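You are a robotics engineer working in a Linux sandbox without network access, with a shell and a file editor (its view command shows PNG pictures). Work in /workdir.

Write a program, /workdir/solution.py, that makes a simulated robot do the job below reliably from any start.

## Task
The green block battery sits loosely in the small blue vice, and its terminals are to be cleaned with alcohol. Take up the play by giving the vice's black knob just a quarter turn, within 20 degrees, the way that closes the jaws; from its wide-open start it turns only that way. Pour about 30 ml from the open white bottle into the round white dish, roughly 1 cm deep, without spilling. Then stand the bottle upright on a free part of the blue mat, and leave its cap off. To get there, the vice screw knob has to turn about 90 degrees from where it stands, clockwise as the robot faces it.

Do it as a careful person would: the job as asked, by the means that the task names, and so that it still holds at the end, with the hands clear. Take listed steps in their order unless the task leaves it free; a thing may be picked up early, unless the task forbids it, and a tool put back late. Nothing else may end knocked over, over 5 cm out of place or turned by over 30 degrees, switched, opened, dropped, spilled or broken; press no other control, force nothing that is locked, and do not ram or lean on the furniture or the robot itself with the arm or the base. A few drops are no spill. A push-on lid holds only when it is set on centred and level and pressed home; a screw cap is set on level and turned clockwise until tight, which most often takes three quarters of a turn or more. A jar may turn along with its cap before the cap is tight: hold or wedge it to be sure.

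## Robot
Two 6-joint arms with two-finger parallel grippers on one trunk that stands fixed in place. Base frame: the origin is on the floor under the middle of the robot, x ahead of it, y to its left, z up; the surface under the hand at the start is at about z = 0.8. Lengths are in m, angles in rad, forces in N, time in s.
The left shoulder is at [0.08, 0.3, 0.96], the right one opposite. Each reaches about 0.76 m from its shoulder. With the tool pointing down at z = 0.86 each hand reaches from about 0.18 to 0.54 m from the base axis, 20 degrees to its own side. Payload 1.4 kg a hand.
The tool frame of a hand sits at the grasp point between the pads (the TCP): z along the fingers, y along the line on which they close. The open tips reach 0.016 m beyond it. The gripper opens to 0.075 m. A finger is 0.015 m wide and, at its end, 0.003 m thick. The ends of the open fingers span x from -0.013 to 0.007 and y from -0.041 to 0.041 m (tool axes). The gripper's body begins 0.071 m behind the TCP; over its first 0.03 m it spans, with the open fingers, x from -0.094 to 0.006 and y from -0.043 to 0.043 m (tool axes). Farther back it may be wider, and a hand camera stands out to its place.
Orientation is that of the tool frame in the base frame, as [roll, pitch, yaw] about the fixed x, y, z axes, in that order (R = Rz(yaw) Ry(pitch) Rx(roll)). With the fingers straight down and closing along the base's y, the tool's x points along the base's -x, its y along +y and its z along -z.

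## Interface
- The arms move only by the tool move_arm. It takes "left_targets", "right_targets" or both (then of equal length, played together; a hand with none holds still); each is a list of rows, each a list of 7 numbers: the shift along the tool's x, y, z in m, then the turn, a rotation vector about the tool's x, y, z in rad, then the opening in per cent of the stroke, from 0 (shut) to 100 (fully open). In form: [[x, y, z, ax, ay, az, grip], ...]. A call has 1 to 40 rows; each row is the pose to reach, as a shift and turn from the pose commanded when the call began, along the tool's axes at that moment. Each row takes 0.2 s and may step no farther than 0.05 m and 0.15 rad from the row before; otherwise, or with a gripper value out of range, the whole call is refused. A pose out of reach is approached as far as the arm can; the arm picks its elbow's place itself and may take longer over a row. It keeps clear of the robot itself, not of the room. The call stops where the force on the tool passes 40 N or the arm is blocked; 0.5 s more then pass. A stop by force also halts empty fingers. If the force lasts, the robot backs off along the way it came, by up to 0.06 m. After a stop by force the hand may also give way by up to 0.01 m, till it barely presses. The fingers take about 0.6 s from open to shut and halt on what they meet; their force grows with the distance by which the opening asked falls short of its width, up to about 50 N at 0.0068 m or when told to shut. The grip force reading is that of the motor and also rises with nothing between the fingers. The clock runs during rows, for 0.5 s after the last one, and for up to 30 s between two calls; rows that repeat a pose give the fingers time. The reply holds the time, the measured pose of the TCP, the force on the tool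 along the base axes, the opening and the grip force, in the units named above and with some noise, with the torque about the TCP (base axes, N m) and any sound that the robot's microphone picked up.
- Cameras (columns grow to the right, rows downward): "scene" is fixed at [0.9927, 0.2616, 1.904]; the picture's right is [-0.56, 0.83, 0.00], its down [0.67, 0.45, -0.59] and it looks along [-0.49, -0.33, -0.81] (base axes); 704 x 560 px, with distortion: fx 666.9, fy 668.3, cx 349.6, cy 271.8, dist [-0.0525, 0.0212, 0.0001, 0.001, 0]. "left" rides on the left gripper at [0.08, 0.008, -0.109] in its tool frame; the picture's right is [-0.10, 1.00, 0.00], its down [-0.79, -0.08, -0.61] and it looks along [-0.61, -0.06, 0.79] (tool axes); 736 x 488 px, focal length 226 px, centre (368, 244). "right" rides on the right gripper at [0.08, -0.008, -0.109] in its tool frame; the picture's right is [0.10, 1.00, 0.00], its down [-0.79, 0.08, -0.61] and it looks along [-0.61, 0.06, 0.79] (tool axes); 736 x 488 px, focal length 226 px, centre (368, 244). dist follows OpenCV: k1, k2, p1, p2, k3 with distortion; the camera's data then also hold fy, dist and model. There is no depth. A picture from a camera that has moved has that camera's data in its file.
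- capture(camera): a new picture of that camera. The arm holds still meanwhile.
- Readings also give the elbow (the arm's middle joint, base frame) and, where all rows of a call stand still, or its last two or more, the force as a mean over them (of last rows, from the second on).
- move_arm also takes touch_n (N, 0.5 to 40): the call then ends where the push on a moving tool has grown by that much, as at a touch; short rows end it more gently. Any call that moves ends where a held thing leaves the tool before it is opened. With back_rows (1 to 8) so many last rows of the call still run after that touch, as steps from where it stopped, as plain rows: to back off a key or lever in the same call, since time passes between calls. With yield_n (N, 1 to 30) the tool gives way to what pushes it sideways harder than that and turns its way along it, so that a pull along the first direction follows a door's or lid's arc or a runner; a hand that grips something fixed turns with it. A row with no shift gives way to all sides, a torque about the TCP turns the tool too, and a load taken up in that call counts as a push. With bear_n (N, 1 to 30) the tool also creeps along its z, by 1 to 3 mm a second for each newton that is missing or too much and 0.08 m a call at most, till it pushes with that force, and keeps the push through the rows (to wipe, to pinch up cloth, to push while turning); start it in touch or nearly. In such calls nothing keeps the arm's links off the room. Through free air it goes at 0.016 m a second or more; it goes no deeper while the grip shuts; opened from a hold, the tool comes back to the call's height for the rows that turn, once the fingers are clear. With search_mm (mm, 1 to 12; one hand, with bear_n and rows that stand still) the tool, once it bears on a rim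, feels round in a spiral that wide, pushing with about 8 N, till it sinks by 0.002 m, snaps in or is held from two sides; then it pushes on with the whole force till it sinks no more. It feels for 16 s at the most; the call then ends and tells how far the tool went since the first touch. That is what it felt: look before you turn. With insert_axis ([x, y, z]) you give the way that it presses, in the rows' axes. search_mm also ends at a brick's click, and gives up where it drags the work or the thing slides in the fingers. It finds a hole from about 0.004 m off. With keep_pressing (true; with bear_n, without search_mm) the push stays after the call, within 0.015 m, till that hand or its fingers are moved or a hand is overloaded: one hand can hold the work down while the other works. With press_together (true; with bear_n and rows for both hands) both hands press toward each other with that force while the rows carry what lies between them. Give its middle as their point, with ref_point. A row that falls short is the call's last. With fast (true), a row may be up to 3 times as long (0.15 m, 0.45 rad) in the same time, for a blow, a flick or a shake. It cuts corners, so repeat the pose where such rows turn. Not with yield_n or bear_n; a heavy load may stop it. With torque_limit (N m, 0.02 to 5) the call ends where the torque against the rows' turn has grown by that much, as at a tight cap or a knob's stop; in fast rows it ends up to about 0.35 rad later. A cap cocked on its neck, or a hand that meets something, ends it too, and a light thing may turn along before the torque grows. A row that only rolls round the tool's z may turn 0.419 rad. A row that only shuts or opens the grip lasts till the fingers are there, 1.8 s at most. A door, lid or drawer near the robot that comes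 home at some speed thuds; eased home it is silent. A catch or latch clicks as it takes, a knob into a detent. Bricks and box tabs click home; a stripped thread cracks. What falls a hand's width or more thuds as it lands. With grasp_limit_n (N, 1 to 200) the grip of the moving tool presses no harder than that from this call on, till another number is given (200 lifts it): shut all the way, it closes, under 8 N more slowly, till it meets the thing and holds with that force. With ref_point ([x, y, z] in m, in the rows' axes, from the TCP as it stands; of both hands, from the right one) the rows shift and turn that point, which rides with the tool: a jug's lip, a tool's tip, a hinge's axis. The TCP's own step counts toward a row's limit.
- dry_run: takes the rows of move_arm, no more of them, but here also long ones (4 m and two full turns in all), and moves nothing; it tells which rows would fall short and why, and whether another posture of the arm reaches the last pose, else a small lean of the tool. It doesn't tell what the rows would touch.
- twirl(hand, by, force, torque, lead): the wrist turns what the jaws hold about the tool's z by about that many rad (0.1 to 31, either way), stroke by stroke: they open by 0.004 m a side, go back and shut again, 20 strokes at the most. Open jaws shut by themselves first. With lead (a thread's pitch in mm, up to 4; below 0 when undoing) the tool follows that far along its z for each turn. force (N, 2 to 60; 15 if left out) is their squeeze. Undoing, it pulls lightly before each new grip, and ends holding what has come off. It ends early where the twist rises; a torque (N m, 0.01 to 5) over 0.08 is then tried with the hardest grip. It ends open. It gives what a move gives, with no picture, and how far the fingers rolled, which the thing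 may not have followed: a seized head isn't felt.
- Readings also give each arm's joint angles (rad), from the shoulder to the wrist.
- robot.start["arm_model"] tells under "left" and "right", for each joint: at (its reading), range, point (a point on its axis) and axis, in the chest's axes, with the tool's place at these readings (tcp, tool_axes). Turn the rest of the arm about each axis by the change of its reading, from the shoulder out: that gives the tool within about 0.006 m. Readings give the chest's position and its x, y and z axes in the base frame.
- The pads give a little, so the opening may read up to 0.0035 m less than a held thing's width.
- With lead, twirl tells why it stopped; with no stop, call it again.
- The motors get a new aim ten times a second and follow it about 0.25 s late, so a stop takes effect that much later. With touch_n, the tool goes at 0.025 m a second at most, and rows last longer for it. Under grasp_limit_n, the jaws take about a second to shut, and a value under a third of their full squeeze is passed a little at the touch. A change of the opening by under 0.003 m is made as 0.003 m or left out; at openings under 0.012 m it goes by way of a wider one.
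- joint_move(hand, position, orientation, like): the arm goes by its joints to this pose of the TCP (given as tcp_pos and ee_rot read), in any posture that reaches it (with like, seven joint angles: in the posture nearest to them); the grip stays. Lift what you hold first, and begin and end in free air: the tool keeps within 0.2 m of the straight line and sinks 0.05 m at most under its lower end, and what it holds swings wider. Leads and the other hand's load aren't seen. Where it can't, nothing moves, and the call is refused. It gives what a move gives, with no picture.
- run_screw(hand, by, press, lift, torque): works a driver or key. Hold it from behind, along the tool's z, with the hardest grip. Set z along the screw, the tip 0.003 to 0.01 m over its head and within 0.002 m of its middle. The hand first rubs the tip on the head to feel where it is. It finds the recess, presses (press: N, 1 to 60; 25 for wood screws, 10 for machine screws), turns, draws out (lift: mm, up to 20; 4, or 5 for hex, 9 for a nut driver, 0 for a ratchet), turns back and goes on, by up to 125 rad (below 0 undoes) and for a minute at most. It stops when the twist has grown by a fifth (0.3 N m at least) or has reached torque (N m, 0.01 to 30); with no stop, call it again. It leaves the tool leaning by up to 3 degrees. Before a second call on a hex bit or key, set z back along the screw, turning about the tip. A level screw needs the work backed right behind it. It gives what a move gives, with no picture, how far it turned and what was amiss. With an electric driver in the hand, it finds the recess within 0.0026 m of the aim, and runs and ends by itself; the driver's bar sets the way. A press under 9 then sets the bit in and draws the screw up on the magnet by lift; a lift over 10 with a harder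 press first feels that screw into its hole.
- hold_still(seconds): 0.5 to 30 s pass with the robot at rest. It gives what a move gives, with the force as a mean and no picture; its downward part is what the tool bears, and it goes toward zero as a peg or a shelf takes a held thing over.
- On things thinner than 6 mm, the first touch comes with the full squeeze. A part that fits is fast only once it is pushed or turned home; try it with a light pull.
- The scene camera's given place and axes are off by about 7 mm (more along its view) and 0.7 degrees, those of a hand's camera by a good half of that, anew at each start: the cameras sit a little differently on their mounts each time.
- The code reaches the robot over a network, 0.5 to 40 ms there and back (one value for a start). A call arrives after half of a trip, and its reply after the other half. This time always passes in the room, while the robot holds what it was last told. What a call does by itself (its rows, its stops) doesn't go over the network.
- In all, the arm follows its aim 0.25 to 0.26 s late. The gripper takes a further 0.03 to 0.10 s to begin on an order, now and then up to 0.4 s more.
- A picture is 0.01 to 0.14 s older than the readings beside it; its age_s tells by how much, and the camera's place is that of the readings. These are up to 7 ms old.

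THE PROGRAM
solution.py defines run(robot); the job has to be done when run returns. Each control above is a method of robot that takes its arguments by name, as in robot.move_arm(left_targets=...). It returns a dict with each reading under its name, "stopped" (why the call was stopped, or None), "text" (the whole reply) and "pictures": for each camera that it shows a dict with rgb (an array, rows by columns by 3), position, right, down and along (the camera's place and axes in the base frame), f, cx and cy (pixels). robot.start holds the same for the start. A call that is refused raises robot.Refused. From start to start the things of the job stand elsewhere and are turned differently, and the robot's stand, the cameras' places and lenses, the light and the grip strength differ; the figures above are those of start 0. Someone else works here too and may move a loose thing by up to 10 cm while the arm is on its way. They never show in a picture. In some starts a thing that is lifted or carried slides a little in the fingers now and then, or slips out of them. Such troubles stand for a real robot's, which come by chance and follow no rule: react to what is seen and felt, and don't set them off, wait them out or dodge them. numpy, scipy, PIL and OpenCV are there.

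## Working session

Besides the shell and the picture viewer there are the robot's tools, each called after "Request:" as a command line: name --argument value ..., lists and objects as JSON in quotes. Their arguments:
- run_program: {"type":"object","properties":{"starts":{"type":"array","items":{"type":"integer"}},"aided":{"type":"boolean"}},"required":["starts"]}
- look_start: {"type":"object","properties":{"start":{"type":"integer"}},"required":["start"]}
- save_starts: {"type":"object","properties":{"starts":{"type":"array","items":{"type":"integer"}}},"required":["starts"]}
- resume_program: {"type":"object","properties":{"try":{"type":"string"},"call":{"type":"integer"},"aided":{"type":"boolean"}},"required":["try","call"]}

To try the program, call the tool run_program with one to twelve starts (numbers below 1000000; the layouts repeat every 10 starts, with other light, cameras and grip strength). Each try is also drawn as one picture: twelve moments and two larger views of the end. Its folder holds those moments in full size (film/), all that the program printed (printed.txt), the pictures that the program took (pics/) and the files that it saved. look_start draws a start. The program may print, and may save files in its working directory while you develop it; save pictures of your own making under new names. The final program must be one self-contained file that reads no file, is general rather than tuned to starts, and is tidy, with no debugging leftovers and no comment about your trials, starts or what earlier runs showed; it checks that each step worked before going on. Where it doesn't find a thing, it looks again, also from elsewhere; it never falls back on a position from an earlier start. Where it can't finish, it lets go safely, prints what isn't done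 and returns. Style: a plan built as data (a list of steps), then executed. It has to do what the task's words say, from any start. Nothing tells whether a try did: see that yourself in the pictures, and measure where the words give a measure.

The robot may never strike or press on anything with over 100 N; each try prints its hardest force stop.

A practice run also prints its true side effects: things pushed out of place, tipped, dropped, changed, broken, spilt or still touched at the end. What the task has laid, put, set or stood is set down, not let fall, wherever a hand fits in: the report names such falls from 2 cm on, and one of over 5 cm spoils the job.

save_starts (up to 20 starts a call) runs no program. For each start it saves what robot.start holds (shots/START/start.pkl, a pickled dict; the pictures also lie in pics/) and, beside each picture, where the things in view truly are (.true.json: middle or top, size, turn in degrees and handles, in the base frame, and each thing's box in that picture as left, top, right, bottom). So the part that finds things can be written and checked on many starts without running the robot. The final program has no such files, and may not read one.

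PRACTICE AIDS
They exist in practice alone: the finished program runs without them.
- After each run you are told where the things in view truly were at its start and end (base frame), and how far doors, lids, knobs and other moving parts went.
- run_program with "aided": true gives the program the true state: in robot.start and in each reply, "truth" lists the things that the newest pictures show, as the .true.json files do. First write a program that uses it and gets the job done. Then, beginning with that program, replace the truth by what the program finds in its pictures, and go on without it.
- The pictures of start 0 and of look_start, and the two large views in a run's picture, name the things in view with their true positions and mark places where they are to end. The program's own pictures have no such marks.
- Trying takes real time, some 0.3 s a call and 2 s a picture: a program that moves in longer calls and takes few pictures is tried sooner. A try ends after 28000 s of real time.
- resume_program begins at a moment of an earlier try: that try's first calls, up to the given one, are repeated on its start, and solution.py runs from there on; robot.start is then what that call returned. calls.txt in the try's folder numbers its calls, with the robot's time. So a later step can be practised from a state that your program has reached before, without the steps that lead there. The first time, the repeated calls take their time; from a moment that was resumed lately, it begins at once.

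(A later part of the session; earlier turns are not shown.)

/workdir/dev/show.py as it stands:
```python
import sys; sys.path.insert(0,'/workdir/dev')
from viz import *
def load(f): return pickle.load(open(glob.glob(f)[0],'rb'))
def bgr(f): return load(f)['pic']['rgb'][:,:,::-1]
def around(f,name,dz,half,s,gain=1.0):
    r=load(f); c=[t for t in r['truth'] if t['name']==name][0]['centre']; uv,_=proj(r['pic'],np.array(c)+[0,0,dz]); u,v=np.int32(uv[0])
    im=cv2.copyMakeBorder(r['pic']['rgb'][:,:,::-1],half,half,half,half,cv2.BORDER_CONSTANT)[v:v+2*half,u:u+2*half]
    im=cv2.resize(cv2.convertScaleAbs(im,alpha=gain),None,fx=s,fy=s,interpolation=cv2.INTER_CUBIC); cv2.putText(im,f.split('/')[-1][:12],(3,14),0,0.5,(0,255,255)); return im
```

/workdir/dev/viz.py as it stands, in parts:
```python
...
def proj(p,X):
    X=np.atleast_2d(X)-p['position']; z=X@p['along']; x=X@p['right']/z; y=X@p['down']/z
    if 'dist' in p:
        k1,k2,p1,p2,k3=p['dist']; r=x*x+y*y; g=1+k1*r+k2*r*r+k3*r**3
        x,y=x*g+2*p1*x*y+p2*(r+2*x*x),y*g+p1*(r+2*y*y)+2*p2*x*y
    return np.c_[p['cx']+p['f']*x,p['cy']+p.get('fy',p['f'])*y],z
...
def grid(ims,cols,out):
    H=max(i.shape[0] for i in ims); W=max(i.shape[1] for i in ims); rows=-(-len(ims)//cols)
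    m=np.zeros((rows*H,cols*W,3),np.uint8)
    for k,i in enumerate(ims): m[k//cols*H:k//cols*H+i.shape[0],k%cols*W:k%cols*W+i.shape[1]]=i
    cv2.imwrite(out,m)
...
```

Request:
run_program --starts '[0,1,2,3,4]' --aided true

```text
start 0: the program ran to its end; ended at 149 s after 180 calls; force stops 0; side effects: none; picture: runs/011_start0/film.png
truly, at the start (base frame, m): vice screw knob middle [0.439, 0.15, 0.828], turned to -0.0 degrees (shut 0.0, open 2340.0); alcohol bottle middle [0.401, -0.18, 0.866], turned 140.0 degrees; solvent dish middle [0.534, -0.135, 0.815], turned 117.0 degrees; blue bench mat middle [0.775, -0.33, 0.801], turned -90.0 degrees; lid middle [0.55, -0.25, 0.808], turned -90.0 degrees; vice jaw middle [0.505, 0.15, 0.833], slid to 0.0 (shut 0.0, open 0.026); small vice middle [0.51, 0.15, 0.826], turned -90.0 degrees; block battery middle [0.528, 0.152, 0.834], turned 107.0 degrees; curved tweezers middle [0.623, -0.266, 0.803], turned -90.0 degrees; tweezers leaf middle [0.623, -0.266, 0.807], turned to 5.0 degrees (shut 5.0, open 0.0); thin heat-shrink sleeve middle [0.638, -0.352, 0.803], turned -70.0 degrees; wide heat-shrink sleeve middle [0.634, -0.422, 0.805], turned -80.0 degrees; wide heat-shrink sleeve middle [0.618, -0.46, 0.805], turned -25.0 degrees; processor chip middle [0.7, -0.342, 0.811], turned -90.0 degrees; solid-core audio wire middle [0.681, -0.472, 0.803], turned -90.0 degrees; bus buffer chip middle [0.729, -0.28, 0.811], turned -90.0 degrees
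truly, at the end (base frame, m): vice screw knob middle [0.44, 0.152, 0.828], turned to 91.9 degrees (shut 0.0, open 2340.0); alcohol bottle middle [0.639, -0.074, 0.868], turned 95.0 degrees; solvent dish middle [0.536, -0.135, 0.815], turned 116.0 degrees; blue bench mat middle [0.775, -0.33, 0.801], turned -90.0 degrees; lid middle [0.55, -0.25, 0.808], turned -90.0 degrees; vice jaw middle [0.506, 0.151, 0.833], slid to 0.001 (shut 0.0, open 0.026); wide heat-shrink sleeve middle [0.618, -0.46, 0.805], turned -25.0 degrees; block battery middle [0.528, 0.152, 0.834], turned -144.0 degrees; wide heat-shrink sleeve middle [0.634, -0.422, 0.805], turned -80.0 degrees; small vice middle [0.51, 0.151, 0.826], turned -91.0 degrees; thin heat-shrink sleeve middle [0.638, -0.352, 0.803], turned -70.0 degrees; curved tweezers middle [0.623, -0.266, 0.803], turned -90.0 degrees; tweezers leaf middle [0.623, -0.266, 0.807], turned to 5.0 degrees (shut 5.0, open 0.0)
truly, parts that move: vice screw knob turns from 0 (shut) to 2340 (open) degrees: -0 at the start, -0 to 91.9 on the way, 91.9 at the end; vice jaw slides from 0 (shut) to 26 (open) mm: 0 at the start, 0 to 1 on the way, 1 at the end; tweezers leaf turns from 5 (shut) to 0 (open) degrees: 5 at the start, 5 to 5 on the way, 5 at the end; phase trimmer wheel turns from -130 (shut) to 130 (open) degrees: -0 at the start, -0 to -0 on the way, -0 at the end; upright blue capacitor turns from 0 (shut) to 68 (open) degrees: -0 at the start, -0 to -0 on the way, -0 at the end; hue trimmer wheel turns from -130 (shut) to 130 (open) degrees: -0 at the start, -0 to -0 on the way, -0 at the end; channel switch slides from 0 (shut) to 5 (open) mm: 0 at the start, 0 to 0 on the way, 0 at the end

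start 1: the program ran to its end; ended at 159 s after 188 calls; force stops 0; side effects: none; picture: runs/011_start1/film.png
truly, at the start (base frame, m): vice screw knob middle [0.439, 0.25, 0.828], turned to -0.0 degrees (shut 0.0, open 2340.0); alcohol bottle middle [0.438, -0.049, 0.866], turned 83.0 degrees; solvent dish middle [0.384, 0.11, 0.815], turned 68.0 degrees; blue bench mat middle [0.775, -0.23, 0.801], turned -90.0 degrees; vice jaw middle [0.505, 0.25, 0.833], slid to 0.0 (shut 0.0, open 0.026); small vice middle [0.51, 0.25, 0.826], turned -90.0 degrees; block battery middle [0.528, 0.252, 0.834], turned 107.0 degrees; lid middle [0.55, -0.15, 0.808], turned -90.0 degrees; wide heat-shrink sleeve middle [0.618, -0.36, 0.805], turned -25.0 degrees; wide heat-shrink sleeve middle [0.634, -0.322, 0.805], turned -80.0 degrees; thin heat-shrink sleeve middle [0.638, -0.252, 0.803], turned -70.0 degrees; curved tweezers middle [0.623, -0.166, 0.803], turned -90.0 degrees; tweezers leaf middle [0.623, -0.166, 0.807], turned to 5.0 degrees (shut 5.0, open 0.0); solid-core audio wire middle [0.681, -0.372, 0.803], turned -90.0 degrees; processor chip middle [0.7, -0.242, 0.811], turned -90.0 degrees; board power switch middle [0.712, -0.294, 0.816], slid to 0.0 (shut 0.0, open 0.006)
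truly, at the end (base frame, m): vice screw knob middle [0.435, 0.251, 0.828], turned to 88.8 degrees (shut 0.0, open 2340.0); alcohol bottle middle [0.643, 0.021, 0.868], turned 69.0 degrees; solvent dish middle [0.384, 0.11, 0.815], turned 68.0 degrees; blue bench mat middle [0.775, -0.23, 0.801], turned -90.0 degrees; vice jaw middle [0.502, 0.251, 0.833], slid to 0.001 (shut 0.0, open 0.026); block battery middle [0.524, 0.252, 0.834], turned -150.0 degrees; small vice middle [0.506, 0.251, 0.826], turned -90.0 degrees; wide heat-shrink sleeve middle [0.618, -0.36, 0.805], turned -25.0 degrees; wide heat-shrink sleeve middle [0.634, -0.322, 0.805], turned -80.0 degrees; test cartridge middle [0.646, -0.49, 0.809], turned -90.0 degrees; lid middle [0.55, -0.15, 0.808], turned -90.0 degrees
truly, parts that move: vice screw knob turns from 0 (shut) to 2340 (open) degrees: -0 at the start, -0 to 88.8 on the way, 88.8 at the end; vice jaw slides from 0 (shut) to 26 (open) mm: 0 at the start, 0 to 1 on the way, 1 at the end; tweezers leaf turns from 5 (shut) to 0 (open) degrees: 5 at the start, 5 to 5 on the way, 5 at the end; board power switch slides from 0 (shut) to 6 (open) mm: 0 at the start, 0 to 0 on the way, 0 at the end; reset button slides from 0 (shut) to 2 (open) mm: -0 at the start, -0 to -0 on the way, -0 at the end; phase trimmer wheel turns from -130 (shut) to 130 (open) degrees: -0 at the start, -0 to -0 on the way, -0 at the end; upright blue capacitor turns from 0 (shut) to 68 (open) degrees: -0 at the start, -0 to -0 on the way, -0 at the end; hue trimmer wheel turns from -130 (shut) to 130 (open) degrees: -0 at the start, -0 to -0 on the way, -0 at the end

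start 2: the program ran to its end; ended at 164 s after 193 calls; force stops 0; side effects: none; picture: runs/011_start2/film.png
truly, at the start (base frame, m): vice screw knob middle [0.439, 0.2, 0.828], turned to -0.0 degrees (shut 0.0, open 2340.0); alcohol bottle middle [0.422, -0.197, 0.866], turned 75.0 degrees; solvent dish middle [0.403, 0.083, 0.815], turned -134.0 degrees; blue bench mat middle [0.775, -0.28, 0.801], turned -90.0 degrees; vice jaw middle [0.505, 0.2, 0.833], slid to 0.0 (shut 0.0, open 0.026); small vice middle [0.51, 0.2, 0.826], turned -90.0 degrees; block battery middle [0.528, 0.202, 0.834], turned 107.0 degrees; lid middle [0.55, -0.2, 0.808], turned -90.0 degrees; curved tweezers middle [0.623, -0.216, 0.803], turned -90.0 degrees; thin heat-shrink sleeve middle [0.638, -0.302, 0.803], turned -70.0 degrees; tweezers leaf middle [0.623, -0.216, 0.807], turned to 5.0 degrees (shut 5.0, open 0.0); wide heat-shrink sleeve middle [0.618, -0.41, 0.805], turned -25.0 degrees; wide heat-shrink sleeve middle [0.634, -0.372, 0.805], turned -80.0 degrees; processor chip middle [0.7, -0.292, 0.811], turned -90.0 degrees; board power switch middle [0.712, -0.344, 0.816], slid to 0.0 (shut 0.0, open 0.006); bus buffer chip middle [0.729, -0.23, 0.811], turned -90.0 degrees
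truly, at the end (base frame, m): vice screw knob middle [0.44, 0.203, 0.828], turned to 90.5 degrees (shut 0.0, open 2340.0); alcohol bottle middle [0.645, -0.029, 0.868], turned 39.0 degrees; solvent dish middle [0.403, 0.083, 0.815], turned -134.0 degrees; blue bench mat middle [0.775, -0.28, 0.801], turned -90.0 degrees; vice jaw middle [0.506, 0.201, 0.833], slid to 0.001 (shut 0.0, open 0.026); block battery middle [0.528, 0.202, 0.834], turned -142.0 degrees; small vice middle [0.51, 0.201, 0.826], turned -91.0 degrees; wide heat-shrink sleeve middle [0.618, -0.41, 0.805], turned -25.0 degrees; lid middle [0.55, -0.2, 0.808], turned -90.0 degrees; wide heat-shrink sleeve middle [0.634, -0.372, 0.805], turned -80.0 degrees; test cartridge middle [0.646, -0.54, 0.809], turned -90.0 degrees; curved tweezers middle [0.623, -0.216, 0.803], turned -90.0 degrees
truly, parts that move: vice screw knob turns from 0 (shut) to 2340 (open) degrees: -0 at the start, -0 to 90.5 on the way, 90.5 at the end; vice jaw slides from 0 (shut) to 26 (open) mm: 0 at the start, 0 to 1 on the way, 1 at the end; tweezers leaf turns from 5 (shut) to 0 (open) degrees: 5 at the start, 5 to 5 on the way, 5 at the end; board power switch slides from 0 (shut) to 6 (open) mm: 0 at the start, 0 to 0 on the way, 0 at the end; phase trimmer wheel turns from -130 (shut) to 130 (open) degrees: -0 at the start, -0 to -0 on the way, -0 at the end; upright blue capacitor turns from 0 (shut) to 68 (open) degrees: -0 at the start, -0 to -0 on the way, -0 at the end; hue trimmer wheel turns from -130 (shut) to 130 (open) degrees: -0 at the start, -0 to -0 on the way, -0 at the end; reset button slides from 0 (shut) to 2 (open) mm: -0 at the start, -0 to -0 on the way, -0 at the end

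start 3: the program ran to its end; ended at 167 s after 191 calls; force stops 0; side effects: none; picture: runs/011_start3/film.png
truly, at the start (base frame, m): vice screw knob middle [0.389, 0.25, 0.828], turned to -0.0 degrees (shut 0.0, open 2340.0); alcohol bottle middle [0.402, 0.013, 0.866], turned -172.0 degrees; solvent dish middle [0.479, 0.134, 0.815], turned 37.0 degrees; blue bench mat middle [0.725, -0.23, 0.801], turned -90.0 degrees; vice jaw middle [0.455, 0.25, 0.833], slid to 0.0 (shut 0.0, open 0.026); block battery middle [0.478, 0.252, 0.834], turned 107.0 degrees; small vice middle [0.46, 0.25, 0.826], turned -90.0 degrees; lid middle [0.5, -0.15, 0.808], turned -90.0 degrees; wide heat-shrink sleeve middle [0.568, -0.36, 0.805], turned -25.0 degrees; wide heat-shrink sleeve middle [0.584, -0.322, 0.805], turned -80.0 degrees; thin heat-shrink sleeve middle [0.588, -0.252, 0.803], turned -70.0 degrees; curved tweezers middle [0.573, -0.166, 0.803], turned -90.0 degrees; tweezers leaf middle [0.573, -0.166, 0.807], turned to 5.0 degrees (shut 5.0, open 0.0); solid-core audio wire middle [0.631, -0.372, 0.803], turned -90.0 degrees; processor chip middle [0.65, -0.242, 0.811], turned -90.0 degrees; board power switch middle [0.662, -0.294, 0.816], slid to 0.0 (shut 0.0, open 0.006)
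truly, at the end (base frame, m): vice screw knob middle [0.39, 0.249, 0.828], turned to 92.1 degrees (shut 0.0, open 2340.0); alcohol bottle middle [0.598, 0.033, 0.868], turned 154.0 degrees; solvent dish middle [0.479, 0.134, 0.815], turned 37.0 degrees; blue bench mat middle [0.725, -0.23, 0.801], turned -90.0 degrees; vice jaw middle [0.456, 0.249, 0.833], slid to 0.001 (shut 0.0, open 0.026); block battery middle [0.478, 0.251, 0.834], turned -142.0 degrees; small vice middle [0.46, 0.249, 0.826], turned -90.0 degrees; wide heat-shrink sleeve middle [0.568, -0.36, 0.805], turned -25.0 degrees; wide heat-shrink sleeve middle [0.584, -0.322, 0.805], turned -80.0 degrees; test cartridge middle [0.596, -0.49, 0.809], turned -90.0 degrees; lid middle [0.5, -0.15, 0.808], turned -90.0 degrees; thin heat-shrink sleeve middle [0.588, -0.252, 0.803], turned -70.0 degrees; solid-core audio wire middle [0.631, -0.372, 0.803], turned -90.0 degrees; curved tweezers middle [0.573, -0.166, 0.803], turned -90.0 degrees; tweezers leaf middle [0.573, -0.166, 0.807], turned to 5.0 degrees (shut 5.0, open 0.0); video upgrade board middle [0.668, -0.45, 0.804], turned -90.0 degrees
truly, parts that move: vice screw knob turns from 0 (shut) to 2340 (open) degrees: -0 at the start, -0 to 92.1 on the way, 92.1 at the end; vice jaw slides from 0 (shut) to 26 (open) mm: 0 at the start, 0 to 1 on the way, 1 at the end; tweezers leaf turns from 5 (shut) to 0 (open) degrees: 5 at the start, 5 to 5 on the way, 5 at the end; board power switch slides from 0 (shut) to 6 (open) mm: 0 at the start, 0 to 0 on the way, 0 at the end; phase trimmer wheel turns from -130 (shut) to 130 (open) degrees: -0 at the start, -0 to -0 on the way, -0 at the end; upright blue capacitor turns from 0 (shut) to 68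 (open) degrees: -0 at the start, -0 to -0 on the way, -0 at the end; hue trimmer wheel turns from -130 (shut) to 130 (open) degrees: -0 at the start, -0 to -0 on the way, -0 at the end; tubing box lid turns from 0 (shut) to 110 (open) degrees: -0 at the start, -0 to -0 on the way, -0 at the end

start 4: the program ran to its end; ended at 166 s after 196 calls; force stops 0; side effects: none; picture: runs/011_start4/film.png
truly, at the start (base frame, m): vice screw knob middle [0.489, 0.25, 0.828], turned to -0.0 degrees (shut 0.0, open 2340.0); alcohol bottle middle [0.576, -0.038, 0.866], turned 135.0 degrees; solvent dish middle [0.448, 0.076, 0.815], turned 106.0 degrees; blue bench mat middle [0.825, -0.23, 0.801], turned -90.0 degrees; vice jaw middle [0.555, 0.25, 0.833], slid to 0.0 (shut 0.0, open 0.026); small vice middle [0.56, 0.25, 0.826], turned -90.0 degrees; block battery middle [0.578, 0.252, 0.834], turned 107.0 degrees; lid middle [0.6, -0.15, 0.808], turned -90.0 degrees; wide heat-shrink sleeve middle [0.668, -0.36, 0.805], turned -25.0 degrees; wide heat-shrink sleeve middle [0.684, -0.322, 0.805], turned -80.0 degrees; curved tweezers middle [0.673, -0.166, 0.803], turned -90.0 degrees; tweezers leaf middle [0.673, -0.166, 0.807], turned to 5.0 degrees (shut 5.0, open 0.0); solid-core audio wire middle [0.731, -0.372, 0.803], turned -90.0 degrees; processor chip middle [0.75, -0.242, 0.811], turned -90.0 degrees; test cartridge middle [0.696, -0.49, 0.809], turned -90.0 degrees; flux brush middle [0.709, 0.145, 0.807], turned -28.0 degrees
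truly, at the end (base frame, m): vice screw knob middle [0.489, 0.25, 0.828], turned to 87.9 degrees (shut 0.0, open 2340.0); alcohol bottle middle [0.692, 0.025, 0.868], turned 123.0 degrees; solvent dish middle [0.448, 0.076, 0.815], turned 106.0 degrees; blue bench mat middle [0.825, -0.23, 0.801], turned -90.0 degrees; vice jaw middle [0.556, 0.25, 0.833], slid to 0.001 (shut 0.0, open 0.026); block battery middle [0.578, 0.252, 0.834], turned -146.0 degrees; small vice middle [0.56, 0.25, 0.826], turned -90.0 degrees; wide heat-shrink sleeve middle [0.668, -0.36, 0.805], turned -25.0 degrees
truly, parts that move: vice screw knob turns from 0 (shut) to 2340 (open) degrees: -0 at the start, -0 to 87.9 on the way, 87.9 at the end; vice jaw slides from 0 (shut) to 26 (open) mm: 0 at the start, 0 to 1 on the way, 1 at the end; tweezers leaf turns from 5 (shut) to 0 (open) degrees: 5 at the start, 5 to 5 on the way, 5 at the end; reset button slides from 0 (shut) to 2 (open) mm: -0 at the start, -0 to -0 on the way, -0 at the end; phase trimmer wheel turns from -130 (shut) to 130 (open) degrees: -0 at the start, -0 to -0 on the way, -0 at the end; upright blue capacitor turns from 0 (shut) to 68 (open) degrees: -0 at the start, -0 to -0 on the way, -0 at the end; hue trimmer wheel turns from -130 (shut) to 130 (open) degrees: -0 at the start, -0 to -0 on the way, -0 at the end
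```

Request:
run_program --starts '[5,6,7,8,19]' --aided true

```text
start 5: the program ran to its end; ended at 168 s after 197 calls; force stops 0; side effects: none; picture: runs/012_start5/film.png
truly, at the start (base frame, m): vice screw knob middle [0.439, 0.2, 0.828], turned to -0.0 degrees (shut 0.0, open 2340.0); alcohol bottle middle [0.491, -0.148, 0.866], turned -167.0 degrees; solvent dish middle [0.461, 0.083, 0.815], turned -29.0 degrees; blue bench mat middle [0.775, -0.28, 0.801], turned -90.0 degrees; vice jaw middle [0.505, 0.2, 0.833], slid to 0.0 (shut 0.0, open 0.026); small vice middle [0.51, 0.2, 0.826], turned -90.0 degrees; block battery middle [0.528, 0.202, 0.834], turned 107.0 degrees; lid middle [0.55, -0.2, 0.808], turned -90.0 degrees; curved tweezers middle [0.623, -0.216, 0.803], turned -90.0 degrees; tweezers leaf middle [0.623, -0.216, 0.807], turned to 5.0 degrees (shut 5.0, open 0.0); thin heat-shrink sleeve middle [0.638, -0.302, 0.803], turned -70.0 degrees; wide heat-shrink sleeve middle [0.618, -0.41, 0.805], turned -25.0 degrees; wide heat-shrink sleeve middle [0.634, -0.372, 0.805], turned -80.0 degrees; processor chip middle [0.7, -0.292, 0.811], turned -90.0 degrees; solid-core audio wire middle [0.681, -0.422, 0.803], turned -90.0 degrees; bus buffer chip middle [0.729, -0.23, 0.811], turned -90.0 degrees
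truly, at the end (base frame, m): vice screw knob middle [0.439, 0.2, 0.828], turned to 89.7 degrees (shut 0.0, open 2340.0); alcohol bottle middle [0.652, -0.027, 0.868], turned -177.0 degrees; solvent dish middle [0.461, 0.083, 0.815], turned -29.0 degrees; blue bench mat middle [0.775, -0.28, 0.801], turned -90.0 degrees; vice jaw middle [0.506, 0.2, 0.833], slid to 0.001 (shut 0.0, open 0.026); block battery middle [0.528, 0.202, 0.834], turned -146.0 degrees; small vice middle [0.51, 0.2, 0.826], turned -90.0 degrees; wide heat-shrink sleeve middle [0.618, -0.41, 0.805], turned -25.0 degrees; lid middle [0.55, -0.2, 0.808], turned -90.0 degrees; wide heat-shrink sleeve middle [0.634, -0.372, 0.805], turned -80.0 degrees; thin heat-shrink sleeve middle [0.638, -0.302, 0.803], turned -70.0 degrees
truly, parts that move: vice screw knob turns from 0 (shut) to 2340 (open) degrees: -0 at the start, -0 to 89.7 on the way, 89.7 at the end; vice jaw slides from 0 (shut) to 26 (open) mm: 0 at the start, 0 to 1 on the way, 1 at the end; tweezers leaf turns from 5 (shut) to 0 (open) degrees: 5 at the start, 5 to 5 on the way, 5 at the end; reset button slides from 0 (shut) to 2 (open) mm: -0 at the start, -0 to -0 on the way, -0 at the end; phase trimmer wheel turns from -130 (shut) to 130 (open) degrees: -0 at the start, -0 to -0 on the way, -0 at the end; upright blue capacitor turns from 0 (shut) to 68 (open) degrees: -0 at the start, -0 to -0 on the way, -0 at the end; hue trimmer wheel turns from -130 (shut) to 130 (open) degrees: -0 at the start, -0 to -0 on the way, -0 at the end

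start 6: the program ran to its end; ended at 168 s after 196 calls; force stops 0; side effects: none; picture: runs/012_start6/film.png
truly, at the start (base frame, m): vice screw knob middle [0.439, 0.2, 0.828], turned to -0.0 degrees (shut 0.0, open 2340.0); alcohol bottle middle [0.423, -0.074, 0.866], turned 78.0 degrees; solvent dish middle [0.441, 0.074, 0.815], turned -166.0 degrees; blue bench mat middle [0.775, -0.28, 0.801], turned -90.0 degrees; vice jaw middle [0.505, 0.2, 0.833], slid to 0.0 (shut 0.0, open 0.026); small vice middle [0.51, 0.2, 0.826], turned -90.0 degrees; block battery middle [0.528, 0.202, 0.834], turned 107.0 degrees; lid middle [0.55, -0.2, 0.808], turned -90.0 degrees; curved tweezers middle [0.623, -0.216, 0.803], turned -90.0 degrees; tweezers leaf middle [0.623, -0.216, 0.807], turned to 5.0 degrees (shut 5.0, open 0.0); thin heat-shrink sleeve middle [0.638, -0.302, 0.803], turned -70.0 degrees; wide heat-shrink sleeve middle [0.618, -0.41, 0.805], turned -25.0 degrees; wide heat-shrink sleeve middle [0.634, -0.372, 0.805], turned -80.0 degrees; processor chip middle [0.7, -0.292, 0.811], turned -90.0 degrees; solid-core audio wire middle [0.681, -0.422, 0.803], turned -90.0 degrees; board power switch middle [0.712, -0.344, 0.816], slid to 0.0 (shut 0.0, open 0.006)
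truly, at the end (base frame, m): vice screw knob middle [0.439, 0.201, 0.828], turned to 91.7 degrees (shut 0.0, open 2340.0); alcohol bottle middle [0.642, -0.025, 0.868], turned 35.0 degrees; solvent dish middle [0.441, 0.074, 0.815], turned -166.0 degrees; blue bench mat middle [0.775, -0.28, 0.801], turned -90.0 degrees; vice jaw middle [0.506, 0.201, 0.833], slid to 0.001 (shut 0.0, open 0.026); block battery middle [0.528, 0.202, 0.834], turned -146.0 degrees; small vice middle [0.51, 0.201, 0.826], turned -91.0 degrees; wide heat-shrink sleeve middle [0.618, -0.41, 0.805], turned -25.0 degrees; lid middle [0.55, -0.2, 0.808], turned -90.0 degrees; wide heat-shrink sleeve middle [0.634, -0.372, 0.805], turned -80.0 degrees
truly, parts that move: vice screw knob turns from 0 (shut) to 2340 (open) degrees: -0 at the start, -0 to 91.7 on the way, 91.7 at the end; vice jaw slides from 0 (shut) to 26 (open) mm: 0 at the start, 0 to 1 on the way, 1 at the end; tweezers leaf turns from 5 (shut) to 0 (open) degrees: 5 at the start, 5 to 5 on the way, 5 at the end; board power switch slides from 0 (shut) to 6 (open) mm: 0 at the start, 0 to 0 on the way, 0 at the end; phase trimmer wheel turns from -130 (shut) to 130 (open) degrees: -0 at the start, -0 to -0 on the way, -0 at the end; upright blue capacitor turns from 0 (shut) to 68 (open) degrees: -0 at the start, -0 to -0 on the way, -0 at the end; hue trimmer wheel turns from -130 (shut) to 130 (open) degrees: -0 at the start, -0 to -0 on the way, -0 at the end; reset button slides from 0 (shut) to 2 (open) mm: -0 at the start, -0 to -0 on the way, -0 at the end

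start 7: the program ran to its end; ended at 169 s after 197 calls; force stops 0; side effects: none; picture: runs/012_start7/film.png
truly, at the start (base frame, m): vice screw knob middle [0.489, 0.25, 0.828], turned to -0.0 degrees (shut 0.0, open 2340.0); alcohol bottle middle [0.411, -0.004, 0.866], turned 3.0 degrees; solvent dish middle [0.524, 0.048, 0.815], turned -112.0 degrees; blue bench mat middle [0.825, -0.23, 0.801], turned -90.0 degrees; vice jaw middle [0.555, 0.25, 0.833], slid to 0.0 (shut 0.0, open 0.026); small vice middle [0.56, 0.25, 0.826], turned -90.0 degrees; block battery middle [0.578, 0.252, 0.834], turned 107.0 degrees; lid middle [0.6, -0.15, 0.808], turned -90.0 degrees; wide heat-shrink sleeve middle [0.668, -0.36, 0.805], turned -25.0 degrees; wide heat-shrink sleeve middle [0.684, -0.322, 0.805], turned -80.0 degrees; thin heat-shrink sleeve middle [0.688, -0.252, 0.803], turned -70.0 degrees; curved tweezers middle [0.673, -0.166, 0.803], turned -90.0 degrees; tweezers leaf middle [0.673, -0.166, 0.807], turned to 5.0 degrees (shut 5.0, open 0.0); test cartridge middle [0.696, -0.49, 0.809], turned -90.0 degrees; processor chip middle [0.75, -0.242, 0.811], turned -90.0 degrees; flux brush middle [0.709, 0.145, 0.807], turned -28.0 degrees
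truly, at the end (base frame, m): vice screw knob middle [0.489, 0.25, 0.828], turned to 89.0 degrees (shut 0.0, open 2340.0); alcohol bottle middle [0.688, 0.029, 0.868], turned -26.0 degrees; solvent dish middle [0.524, 0.048, 0.815], turned -112.0 degrees; blue bench mat middle [0.825, -0.23, 0.801], turned -90.0 degrees; vice jaw middle [0.556, 0.25, 0.833], slid to 0.001 (shut 0.0, open 0.026); block battery middle [0.578, 0.252, 0.834], turned -144.0 degrees; small vice middle [0.56, 0.25, 0.826], turned -90.0 degrees
truly, parts that move: vice screw knob turns from 0 (shut) to 2340 (open) degrees: -0 at the start, -0 to 89 on the way, 89 at the end; vice jaw slides from 0 (shut) to 26 (open) mm: 0 at the start, 0 to 1 on the way, 1 at the end; tweezers leaf turns from 5 (shut) to 0 (open) degrees: 5 at the start, 5 to 5 on the way, 5 at the end; board power switch slides from 0 (shut) to 6 (open) mm: 0 at the start, 0 to 0 on the way, 0 at the end; phase trimmer wheel turns from -130 (shut) to 130 (open) degrees: -0 at the start, -0 to -0 on the way, -0 at the end; upright blue capacitor turns from 0 (shut) to 68 (open) degrees: -0 at the start, -0 to -0 on the way, -0 at the end; hue trimmer wheel turns from -130 (shut) to 130 (open) degrees: -0 at the start, -0 to -0 on the way, -0 at the end

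start 8: the program ran to its end; ended at 162 s after 193 calls; force stops 0; side effects: none; picture: runs/012_start8/film.png
truly, at the start (base frame, m): vice screw knob middle [0.439, 0.25, 0.828], turned to -0.0 degrees (shut 0.0, open 2340.0); alcohol bottle middle [0.39, -0.118, 0.866], turned -145.0 degrees; solvent dish middle [0.441, 0.068, 0.815], turned -89.0 degrees; blue bench mat middle [0.775, -0.23, 0.801], turned -90.0 degrees; vice jaw middle [0.505, 0.25, 0.833], slid to 0.0 (shut 0.0, open 0.026); small vice middle [0.51, 0.25, 0.826], turned -90.0 degrees; block battery middle [0.528, 0.252, 0.834], turned 107.0 degrees; lid middle [0.55, -0.15, 0.808], turned -90.0 degrees; wide heat-shrink sleeve middle [0.618, -0.36, 0.805], turned -25.0 degrees; wide heat-shrink sleeve middle [0.634, -0.322, 0.805], turned -80.0 degrees; thin heat-shrink sleeve middle [0.638, -0.252, 0.803], turned -70.0 degrees; curved tweezers middle [0.623, -0.166, 0.803], turned -90.0 degrees; tweezers leaf middle [0.623, -0.166, 0.807], turned to 5.0 degrees (shut 5.0, open 0.0); solid-core audio wire middle [0.681, -0.372, 0.803], turned -90.0 degrees; processor chip middle [0.7, -0.242, 0.811], turned -90.0 degrees; board power switch middle [0.712, -0.294, 0.816], slid to 0.0 (shut 0.0, open 0.006)
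truly, at the end (base frame, m): vice screw knob middle [0.439, 0.25, 0.828], turned to 88.6 degrees (shut 0.0, open 2340.0); alcohol bottle middle [0.638, 0.02, 0.868], turned -179.0 degrees; solvent dish middle [0.441, 0.068, 0.815], turned -89.0 degrees; blue bench mat middle [0.775, -0.23, 0.801], turned -90.0 degrees; vice jaw middle [0.506, 0.25, 0.833], slid to 0.001 (shut 0.0, open 0.026); block battery middle [0.528, 0.252, 0.834], turned -145.0 degrees; small vice middle [0.51, 0.25, 0.826], turned -90.0 degrees; wide heat-shrink sleeve middle [0.618, -0.36, 0.805], turned -25.0 degrees; wide heat-shrink sleeve middle [0.634, -0.322, 0.805], turned -80.0 degrees; test cartridge middle [0.646, -0.49, 0.809], turned -90.0 degrees
truly, parts that move: vice screw knob turns from 0 (shut) to 2340 (open) degrees: -0 at the start, -0 to 88.6 on the way, 88.6 at the end; vice jaw slides from 0 (shut) to 26 (open) mm: 0 at the start, 0 to 1 on the way, 1 at the end; tweezers leaf turns from 5 (shut) to 0 (open) degrees: 5 at the start, 5 to 5 on the way, 5 at the end; board power switch slides from 0 (shut) to 6 (open) mm: 0 at the start, 0 to 0 on the way, 0 at the end; reset button slides from 0 (shut) to 2 (open) mm: -0 at the start, -0 to -0 on the way, -0 at the end; phase trimmer wheel turns from -130 (shut) to 130 (open) degrees: -0 at the start, -0 to -0 on the way, -0 at the end; upright blue capacitor turns from 0 (shut) to 68 (open) degrees: -0 at the start, -0 to -0 on the way, -0 at the end; hue trimmer wheel turns from -130 (shut) to 130 (open) degrees: -0 at the start, -0 to -0 on the way, -0 at the end

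start 19: the program ran to its end; ended at 169 s after 195 calls; force stops 0; side effects: none; picture: runs/012_start19/film.png
truly, at the start (base frame, m): vice screw knob middle [0.439, 0.2, 0.828], turned to -0.0 degrees (shut 0.0, open 2340.0); alcohol bottle middle [0.379, -0.164, 0.866], turned 108.0 degrees; solvent dish middle [0.469, 0.064, 0.815], turned 91.0 degrees; blue bench mat middle [0.775, -0.28, 0.801], turned -90.0 degrees; vice jaw middle [0.505, 0.2, 0.833], slid to 0.0 (shut 0.0, open 0.026); small vice middle [0.51, 0.2, 0.826], turned -90.0 degrees; block battery middle [0.528, 0.202, 0.834], turned 107.0 degrees; lid middle [0.55, -0.2, 0.808], turned -90.0 degrees; curved tweezers middle [0.623, -0.216, 0.803], turned -90.0 degrees; tweezers leaf middle [0.623, -0.216, 0.807], turned to 5.0 degrees (shut 5.0, open 0.0); thin heat-shrink sleeve middle [0.638, -0.302, 0.803], turned -70.0 degrees; wide heat-shrink sleeve middle [0.618, -0.41, 0.805], turned -25.0 degrees; wide heat-shrink sleeve middle [0.634, -0.372, 0.805], turned -80.0 degrees; processor chip middle [0.7, -0.292, 0.811], turned -90.0 degrees; solid-core audio wire middle [0.681, -0.422, 0.803], turned -90.0 degrees; board power switch middle [0.712, -0.344, 0.816], slid to 0.0 (shut 0.0, open 0.006)
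truly, at the end (base frame, m): vice screw knob middle [0.439, 0.202, 0.828], turned to 90.3 degrees (shut 0.0, open 2340.0); alcohol bottle middle [0.65, -0.027, 0.868], turned 59.0 degrees; solvent dish middle [0.469, 0.064, 0.815], turned 91.0 degrees; blue bench mat middle [0.775, -0.28, 0.801], turned -90.0 degrees; vice jaw middle [0.506, 0.201, 0.833], slid to 0.001 (shut 0.0, open 0.026); block battery middle [0.528, 0.202, 0.834], turned -147.0 degrees; small vice middle [0.51, 0.201, 0.826], turned -91.0 degrees; wide heat-shrink sleeve middle [0.618, -0.41, 0.805], turned -25.0 degrees; lid middle [0.55, -0.2, 0.808], turned -90.0 degrees; wide heat-shrink sleeve middle [0.634, -0.372, 0.805], turned -80.0 degrees; thin heat-shrink sleeve middle [0.638, -0.302, 0.803], turned -70.0 degrees; test cartridge middle [0.646, -0.54, 0.809], turned -90.0 degrees
truly, parts that move: vice screw knob turns from 0 (shut) to 2340 (open) degrees: -0 at the start, -0 to 90.3 on the way, 90.3 at the end; vice jaw slides from 0 (shut) to 26 (open) mm: 0 at the start, 0 to 1 on the way, 1 at the end; tweezers leaf turns from 5 (shut) to 0 (open) degrees: 5 at the start, 5 to 5 on the way, 5 at the end; board power switch slides from 0 (shut) to 6 (open) mm: 0 at the start, 0 to 0 on the way, 0 at the end; phase trimmer wheel turns from -130 (shut) to 130 (open) degrees: -0 at the start, -0 to -0 on the way, -0 at the end; upright blue capacitor turns from 0 (shut) to 68 (open) degrees: -0 at the start, -0 to -0 on the way, -0 at the end; hue trimmer wheel turns from -130 (shut) to 130 (open) degrees: -0 at the start, -0 to -0 on the way, -0 at the end; channel switch slides from 0 (shut) to 5 (open) mm: 0 at the start, 0 to 0 on the way, 0 at the end
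```

```bash
cd /workdir; cat runs/011_start0/log.txt | cut -c1-200; ls runs/011_start0 | head -100 | tr '\n' ' '
```

```text
grip 0.0303 2.6 [0.44  0.151 0.828] (array([-0.0004, -0.0026,  0.0007]), array([-0.0059, -0.0023, -0.0031]))
  turn [44.6454  0.2077  1.3042] [0.0006 0.0013 0.0009] 47.1 [0.44  0.151 0.828] [-1.6, 0.1, 0.6] [0.0, -0.13, 0.17] 0.0299
grip 0.0303 47.8 [0.44  0.152 0.828] (array([-0.0007, -0.0026, -0.0002]), array([-0.0066,  0.0008,  0.0009]))
  turn [44.303  -0.6793  0.7808] [0.0012 0.0022 0.0003] 91.9 [0.44  0.152 0.828] [-3.2, 2.1, 1.5] [-0.05, -0.07, 0.12] 0.0303
held 0.0479 {'name': 'alcohol bottle', 'centre': [0.406, -0.184, 0.867], 'size': [0.05, 0.05, 0.133], 'yaw': 138.0, 'tilt': 1, 'foot_top_z': [0.8, 0.934]}
lifted (array([0.007 , 0.0008, 0.0104]), array([ 0.0043, -0.0406,  0.0035])) {'name': 'alcohol bottle', 'centre': [0.404, -0.185, 0.923], 'size': [0.05, 0.05, 0.133], 'yaw': 138.0, 'tilt': 1, 'foot_to
50 pred [ 0.5544 -0.1976  0.8946] 49.9 true [0.547, -0.193, 0.897] 51 lag [ 0.0013  0.0003 -0.0007] dish [ 0.534 -0.135  0.815] 0.0479
70 pred [ 0.5582 -0.2049  0.8778] 70.1 true [0.55, -0.197, 0.881] 72 lag [ 0.0002 -0.0002  0.0005] dish [ 0.534 -0.135  0.815] 0.0479
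71.5 pred [ 0.5577 -0.2062  0.8745] 71.7 true [0.549, -0.199, 0.878] 73 lag [0.0008 0.0009 0.0023] dish [ 0.534 -0.135  0.815] 0.0479
73.0 pred [ 0.5589 -0.2062  0.8752] 72.9 true [0.55, -0.199, 0.879] 74 lag [-0.0003  0.0005  0.0001] dish [ 0.534 -0.135  0.815] 0.0479
74.5 pred [ 0.5577 -0.2074  0.8722] 74.4 true [0.549, -0.2, 0.876] 76 lag [0.001  0.0015 0.0017] dish [ 0.534 -0.135  0.815] 0.0479
76.0 pred [ 0.5604 -0.2056  0.8738] 76.0 true [0.552, -0.198, 0.877] 78 lag [-0.0017 -0.0004 -0.0014] dish [ 0.534 -0.135  0.815] 0.0479
77.5 pred [ 0.5588 -0.2054  0.8709] 77.8 true [0.55, -0.197, 0.874] 79 lag [-0.     -0.0007 -0.0001] dish [ 0.534 -0.135  0.815] 0.0479
79.0 pred [ 0.559  -0.2055  0.8698] 78.9 true [0.55, -0.197, 0.873] 80 lag [-0.0003 -0.0007 -0.0006] dish [ 0.534 -0.135  0.815] 0.0479
80.5 pred [ 0.5593 -0.2065  0.8682] 80.3 true [0.551, -0.198, 0.872] 82 lag [-0.0005  0.0002 -0.0004] dish [ 0.534 -0.135  0.815] 0.0479
82.0 pred [ 0.559  -0.2068  0.8687] 81.9 true [0.55, -0.198, 0.872] 83 lag [-0.0002  0.0005  0.0009] dish [ 0.534 -0.135  0.815] 0.0479
83.5 pred [ 0.5593 -0.2066  0.8707] 83.6 true [0.55, -0.198, 0.874] 85 lag [-0.0006  0.0005  0.0007] dish [ 0.534 -0.135  0.815] 0.0479
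85.0 pred [ 0.5586 -0.205   0.8734] 85.1 true [0.55, -0.196, 0.877] 87 lag [ 0.0001 -0.001  -0.0003] dish [ 0.534 -0.135  0.815] 0.0479
86.5 pred [ 0.5592 -0.2059  0.875 ] 86.4 true [0.55, -0.197, 0.878] 88 lag [-0.0005 -0.     -0.0001] dish [ 0.534 -0.135  0.815] 0.0479
88.0 pred [ 0.5589 -0.2066  0.8779] 88.1 true [0.55, -0.197, 0.881] 90 lag [-0.0003  0.0009 -0.0012] dish [ 0.534 -0.135  0.815] 0.0479
89.5 pred [ 0.5581 -0.2065  0.8775] 89.8 true [0.549, -0.197, 0.881] 92 lag [0.0005 0.0011 0.0009] dish [ 0.534 -0.135  0.815] 0.0479
91.0 pred [ 0.5587 -0.2048  0.8802] 90.9 true [0.549, -0.195, 0.883] 93 lag [-0.0003 -0.0004  0.    ] dish [ 0.534 -0.135  0.815] 0.0476
92.5 pred [ 0.5592 -0.2045  0.8835] 92.6 true [0.55, -0.195, 0.886] 94 lag [-0.0009 -0.0003 -0.0016] dish [ 0.534 -0.135  0.815] 0.0476
back pred [ 0.5556 -0.2046  0.8716] 69.3 true [0.547, -0.195, 0.875] 71 lag [0.0027 0.0001 0.0085] dish [ 0.534 -0.135  0.815] 0.0476
after pred [ 0.5741 -0.246   0.928 ] 0.6 true [0.572, -0.24, 0.927] 1 lag [-0.001  -0.0014 -0.0014] dish [ 0.534 -0.135  0.815] 0.0476
over pred [ 0.6382 -0.0789  0.8996] 0.1 true [0.632, -0.071, 0.902] 4 lag [-0.0012 -0.0011 -0.0011] dish [ 0.534 -0.135  0.815] 0.0476
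  down 0.025 [0.0021 0.0013 0.0267] [-1.0, -0.1, 1.0] [0.633, -0.071, 0.897] 4
  down 0.021 [0.0016 0.0014 0.0237] [3.6, 1.4, 1.0] [0.632, -0.071, 0.894] 4
  down 0.017 [0.0014 0.0016 0.0199] [-0.5, 0.2, 2.6] [0.632, -0.071, 0.891] 4
  down 0.013 [0.0009 0.0013 0.0164] [0.9, 1.1, 1.5] [0.632, -0.071, 0.887] 4
  down 0.009 [0.001  0.0018 0.0109] [-1.1, -0.4, 0.6] [0.632, -0.071, 0.882] 4
  down 0.005 [0.0018 0.0015 0.0094] [0.6, 0.7, 3.4] [0.633, -0.071, 0.88] 4
  down 0.001 [0.0015 0.0015 0.0027] [-0.3, 0.2, 0.3] [0.632, -0.071, 0.873] 4
  down -0.003 [ 0.0017  0.0018 -0.0006] [0.1, 0.5, 1.7] [0.633, -0.071, 0.87] 4
  down -0.007 [0.0028 0.0023 0.0006] [-0.8, 0.0, 3.6] [0.634, -0.071, 0.871] 4
  down -0.011 [0.0029 0.0024 0.0003] [-2.0, -1.2, 4.8] [0.634, -0.071, 0.871] 4
  down -0.015 [0.0048 0.0023 0.0022] [-0.9, 0.2, 3.8] [0.636, -0.07, 0.873] 4
down pred [ 0.6418 -0.0777  0.8706] 1.4 true [0.636, -0.07, 0.873] 4 lag [-0.0048 -0.0023 -0.0172] dish [ 0.537 -0.135  0.815] 0.0476
open pred [ 0.6419 -0.0777  0.8706] 1.4 true [0.639, -0.074, 0.868] 0 lag [-0.0049 -0.0023 -0.0172] dish [ 0.537 -0.135  0.815] 0.0745
000_park_scene.pkl 001_vice90_left.pkl 002_vice35_left.pkl 003_vice0_left.pkl 004_gripped_left.pkl 005_turned_left.pkl 006_vice35_left.pkl 007_vice0_left.pkl 008_gripped_left.pkl 009_turned_left.pkl 010_mid_scene.pkl 011_bottlefar_right.pkl 012_bottlehigh_right.pkl 013_bottlenear_right.pkl 014_around_right.pkl 015_held_right.pkl 016_lifted_right.pkl 017_lifted_scene.pkl 018_wait_right.pkl 019_empty_left.pkl 020_t50_left.pkl 021_t50_right.pkl 022_t70_left.pkl 023_t70_right.pkl 024_t71.5_left.pkl 025_t73.0_left.pkl 026_t74.5_left.pkl 027_t76.0_left.pkl 028_t77.5_left.pkl 029_t79.0_left.pkl 030_t80.5_left.pkl 031_t82.0_left.pkl 032_t83.5_left.pkl 033_t85.0_left.pkl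 034_t86.5_left.pkl 035_t88.0_left.pkl 036_t89.5_left.pkl 037_t91.0_left.pkl 038_t92.5_left.pkl 039_hold_left.pkl 040_hold_left.pkl 041_hold_left.pkl 042_hold_right.pkl 043_back_left.pkl 044_back2_left.pkl 045_after_left.pkl 046_after_right.pkl 047_free_scene.pkl 048_premat_right.pkl 049_overmat_right.pkl 050_lower_right.pkl 051_lower_right.pkl 052_lower_right.pkl 053_lower_right.pkl 054_lower_right.pkl 055_lower_right.pkl 056_lower_right.pkl 057_lower_right.pkl 058_lower_right.pkl 059_lower_right.pkl 060_lower_right.pkl 061_open_right.pkl 062_left_right.pkl 063_end_scene.pkl calls.txt film film.png log.txt pics printed.txt solution.py start.pickle 
```

```bash
cd /workdir; cat > dev/data.py <<'EOF'
import sys; sys.path.insert(0,'/workdir/dev')
from show import *
RUNS=['011_start0','011_start1','011_start2','011_start3','011_start4','012_start5','012_start6','012_start7','012_start8','012_start19']
def F(run,tag,k=0):
    g=sorted(glob.glob(f'/workdir/runs/{run}/*_{tag}.pkl')); return g[k] if g else None
def crop(f,name,dz,half,s,gain=1.0,label=None):
    if f is None: return np.zeros((int(2*half*s),int(2*half*s),3),np.uint8)
    r=load(f); c=r['known'][name]['centre']; uv,_=proj(r['pic'],np.array(c)+[0,0,dz]); u,v=np.int32(uv[0])
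    im=cv2.copyMakeBorder(r['pic']['rgb'][:,:,::-1],half,half,half,half,cv2.BORDER_CONSTANT)[max(v,0):max(v,0)+2*half,max(u,0):max(u,0)+2*half]
    im=cv2.resize(cv2.convertScaleAbs(im,alpha=gain),None,fx=s,fy=s,interpolation=cv2.INTER_CUBIC); cv2.putText(im,label or f.split('/')[-1][4:-4],(3,12),0,0.4,(0,255,255)); return im
EOF
python - <<'EOF'
import sys; sys.path.insert(0,'/workdir/dev')
from data import *
for name,runs in (('a',RUNS[:5]),('b',RUNS[5:])):
    ims=[]
    for run in runs:
        for tag in ('t76.0_left','t83.5_left','t88.0_left','t92.5_left','back2_left','after_left'):
            ims.append(crop(F(run,tag),'solvent dish',0.01,65,2))
    grid(ims,6,f'/tmp/{name}.png')
EOF
```

```text
(no output)
```

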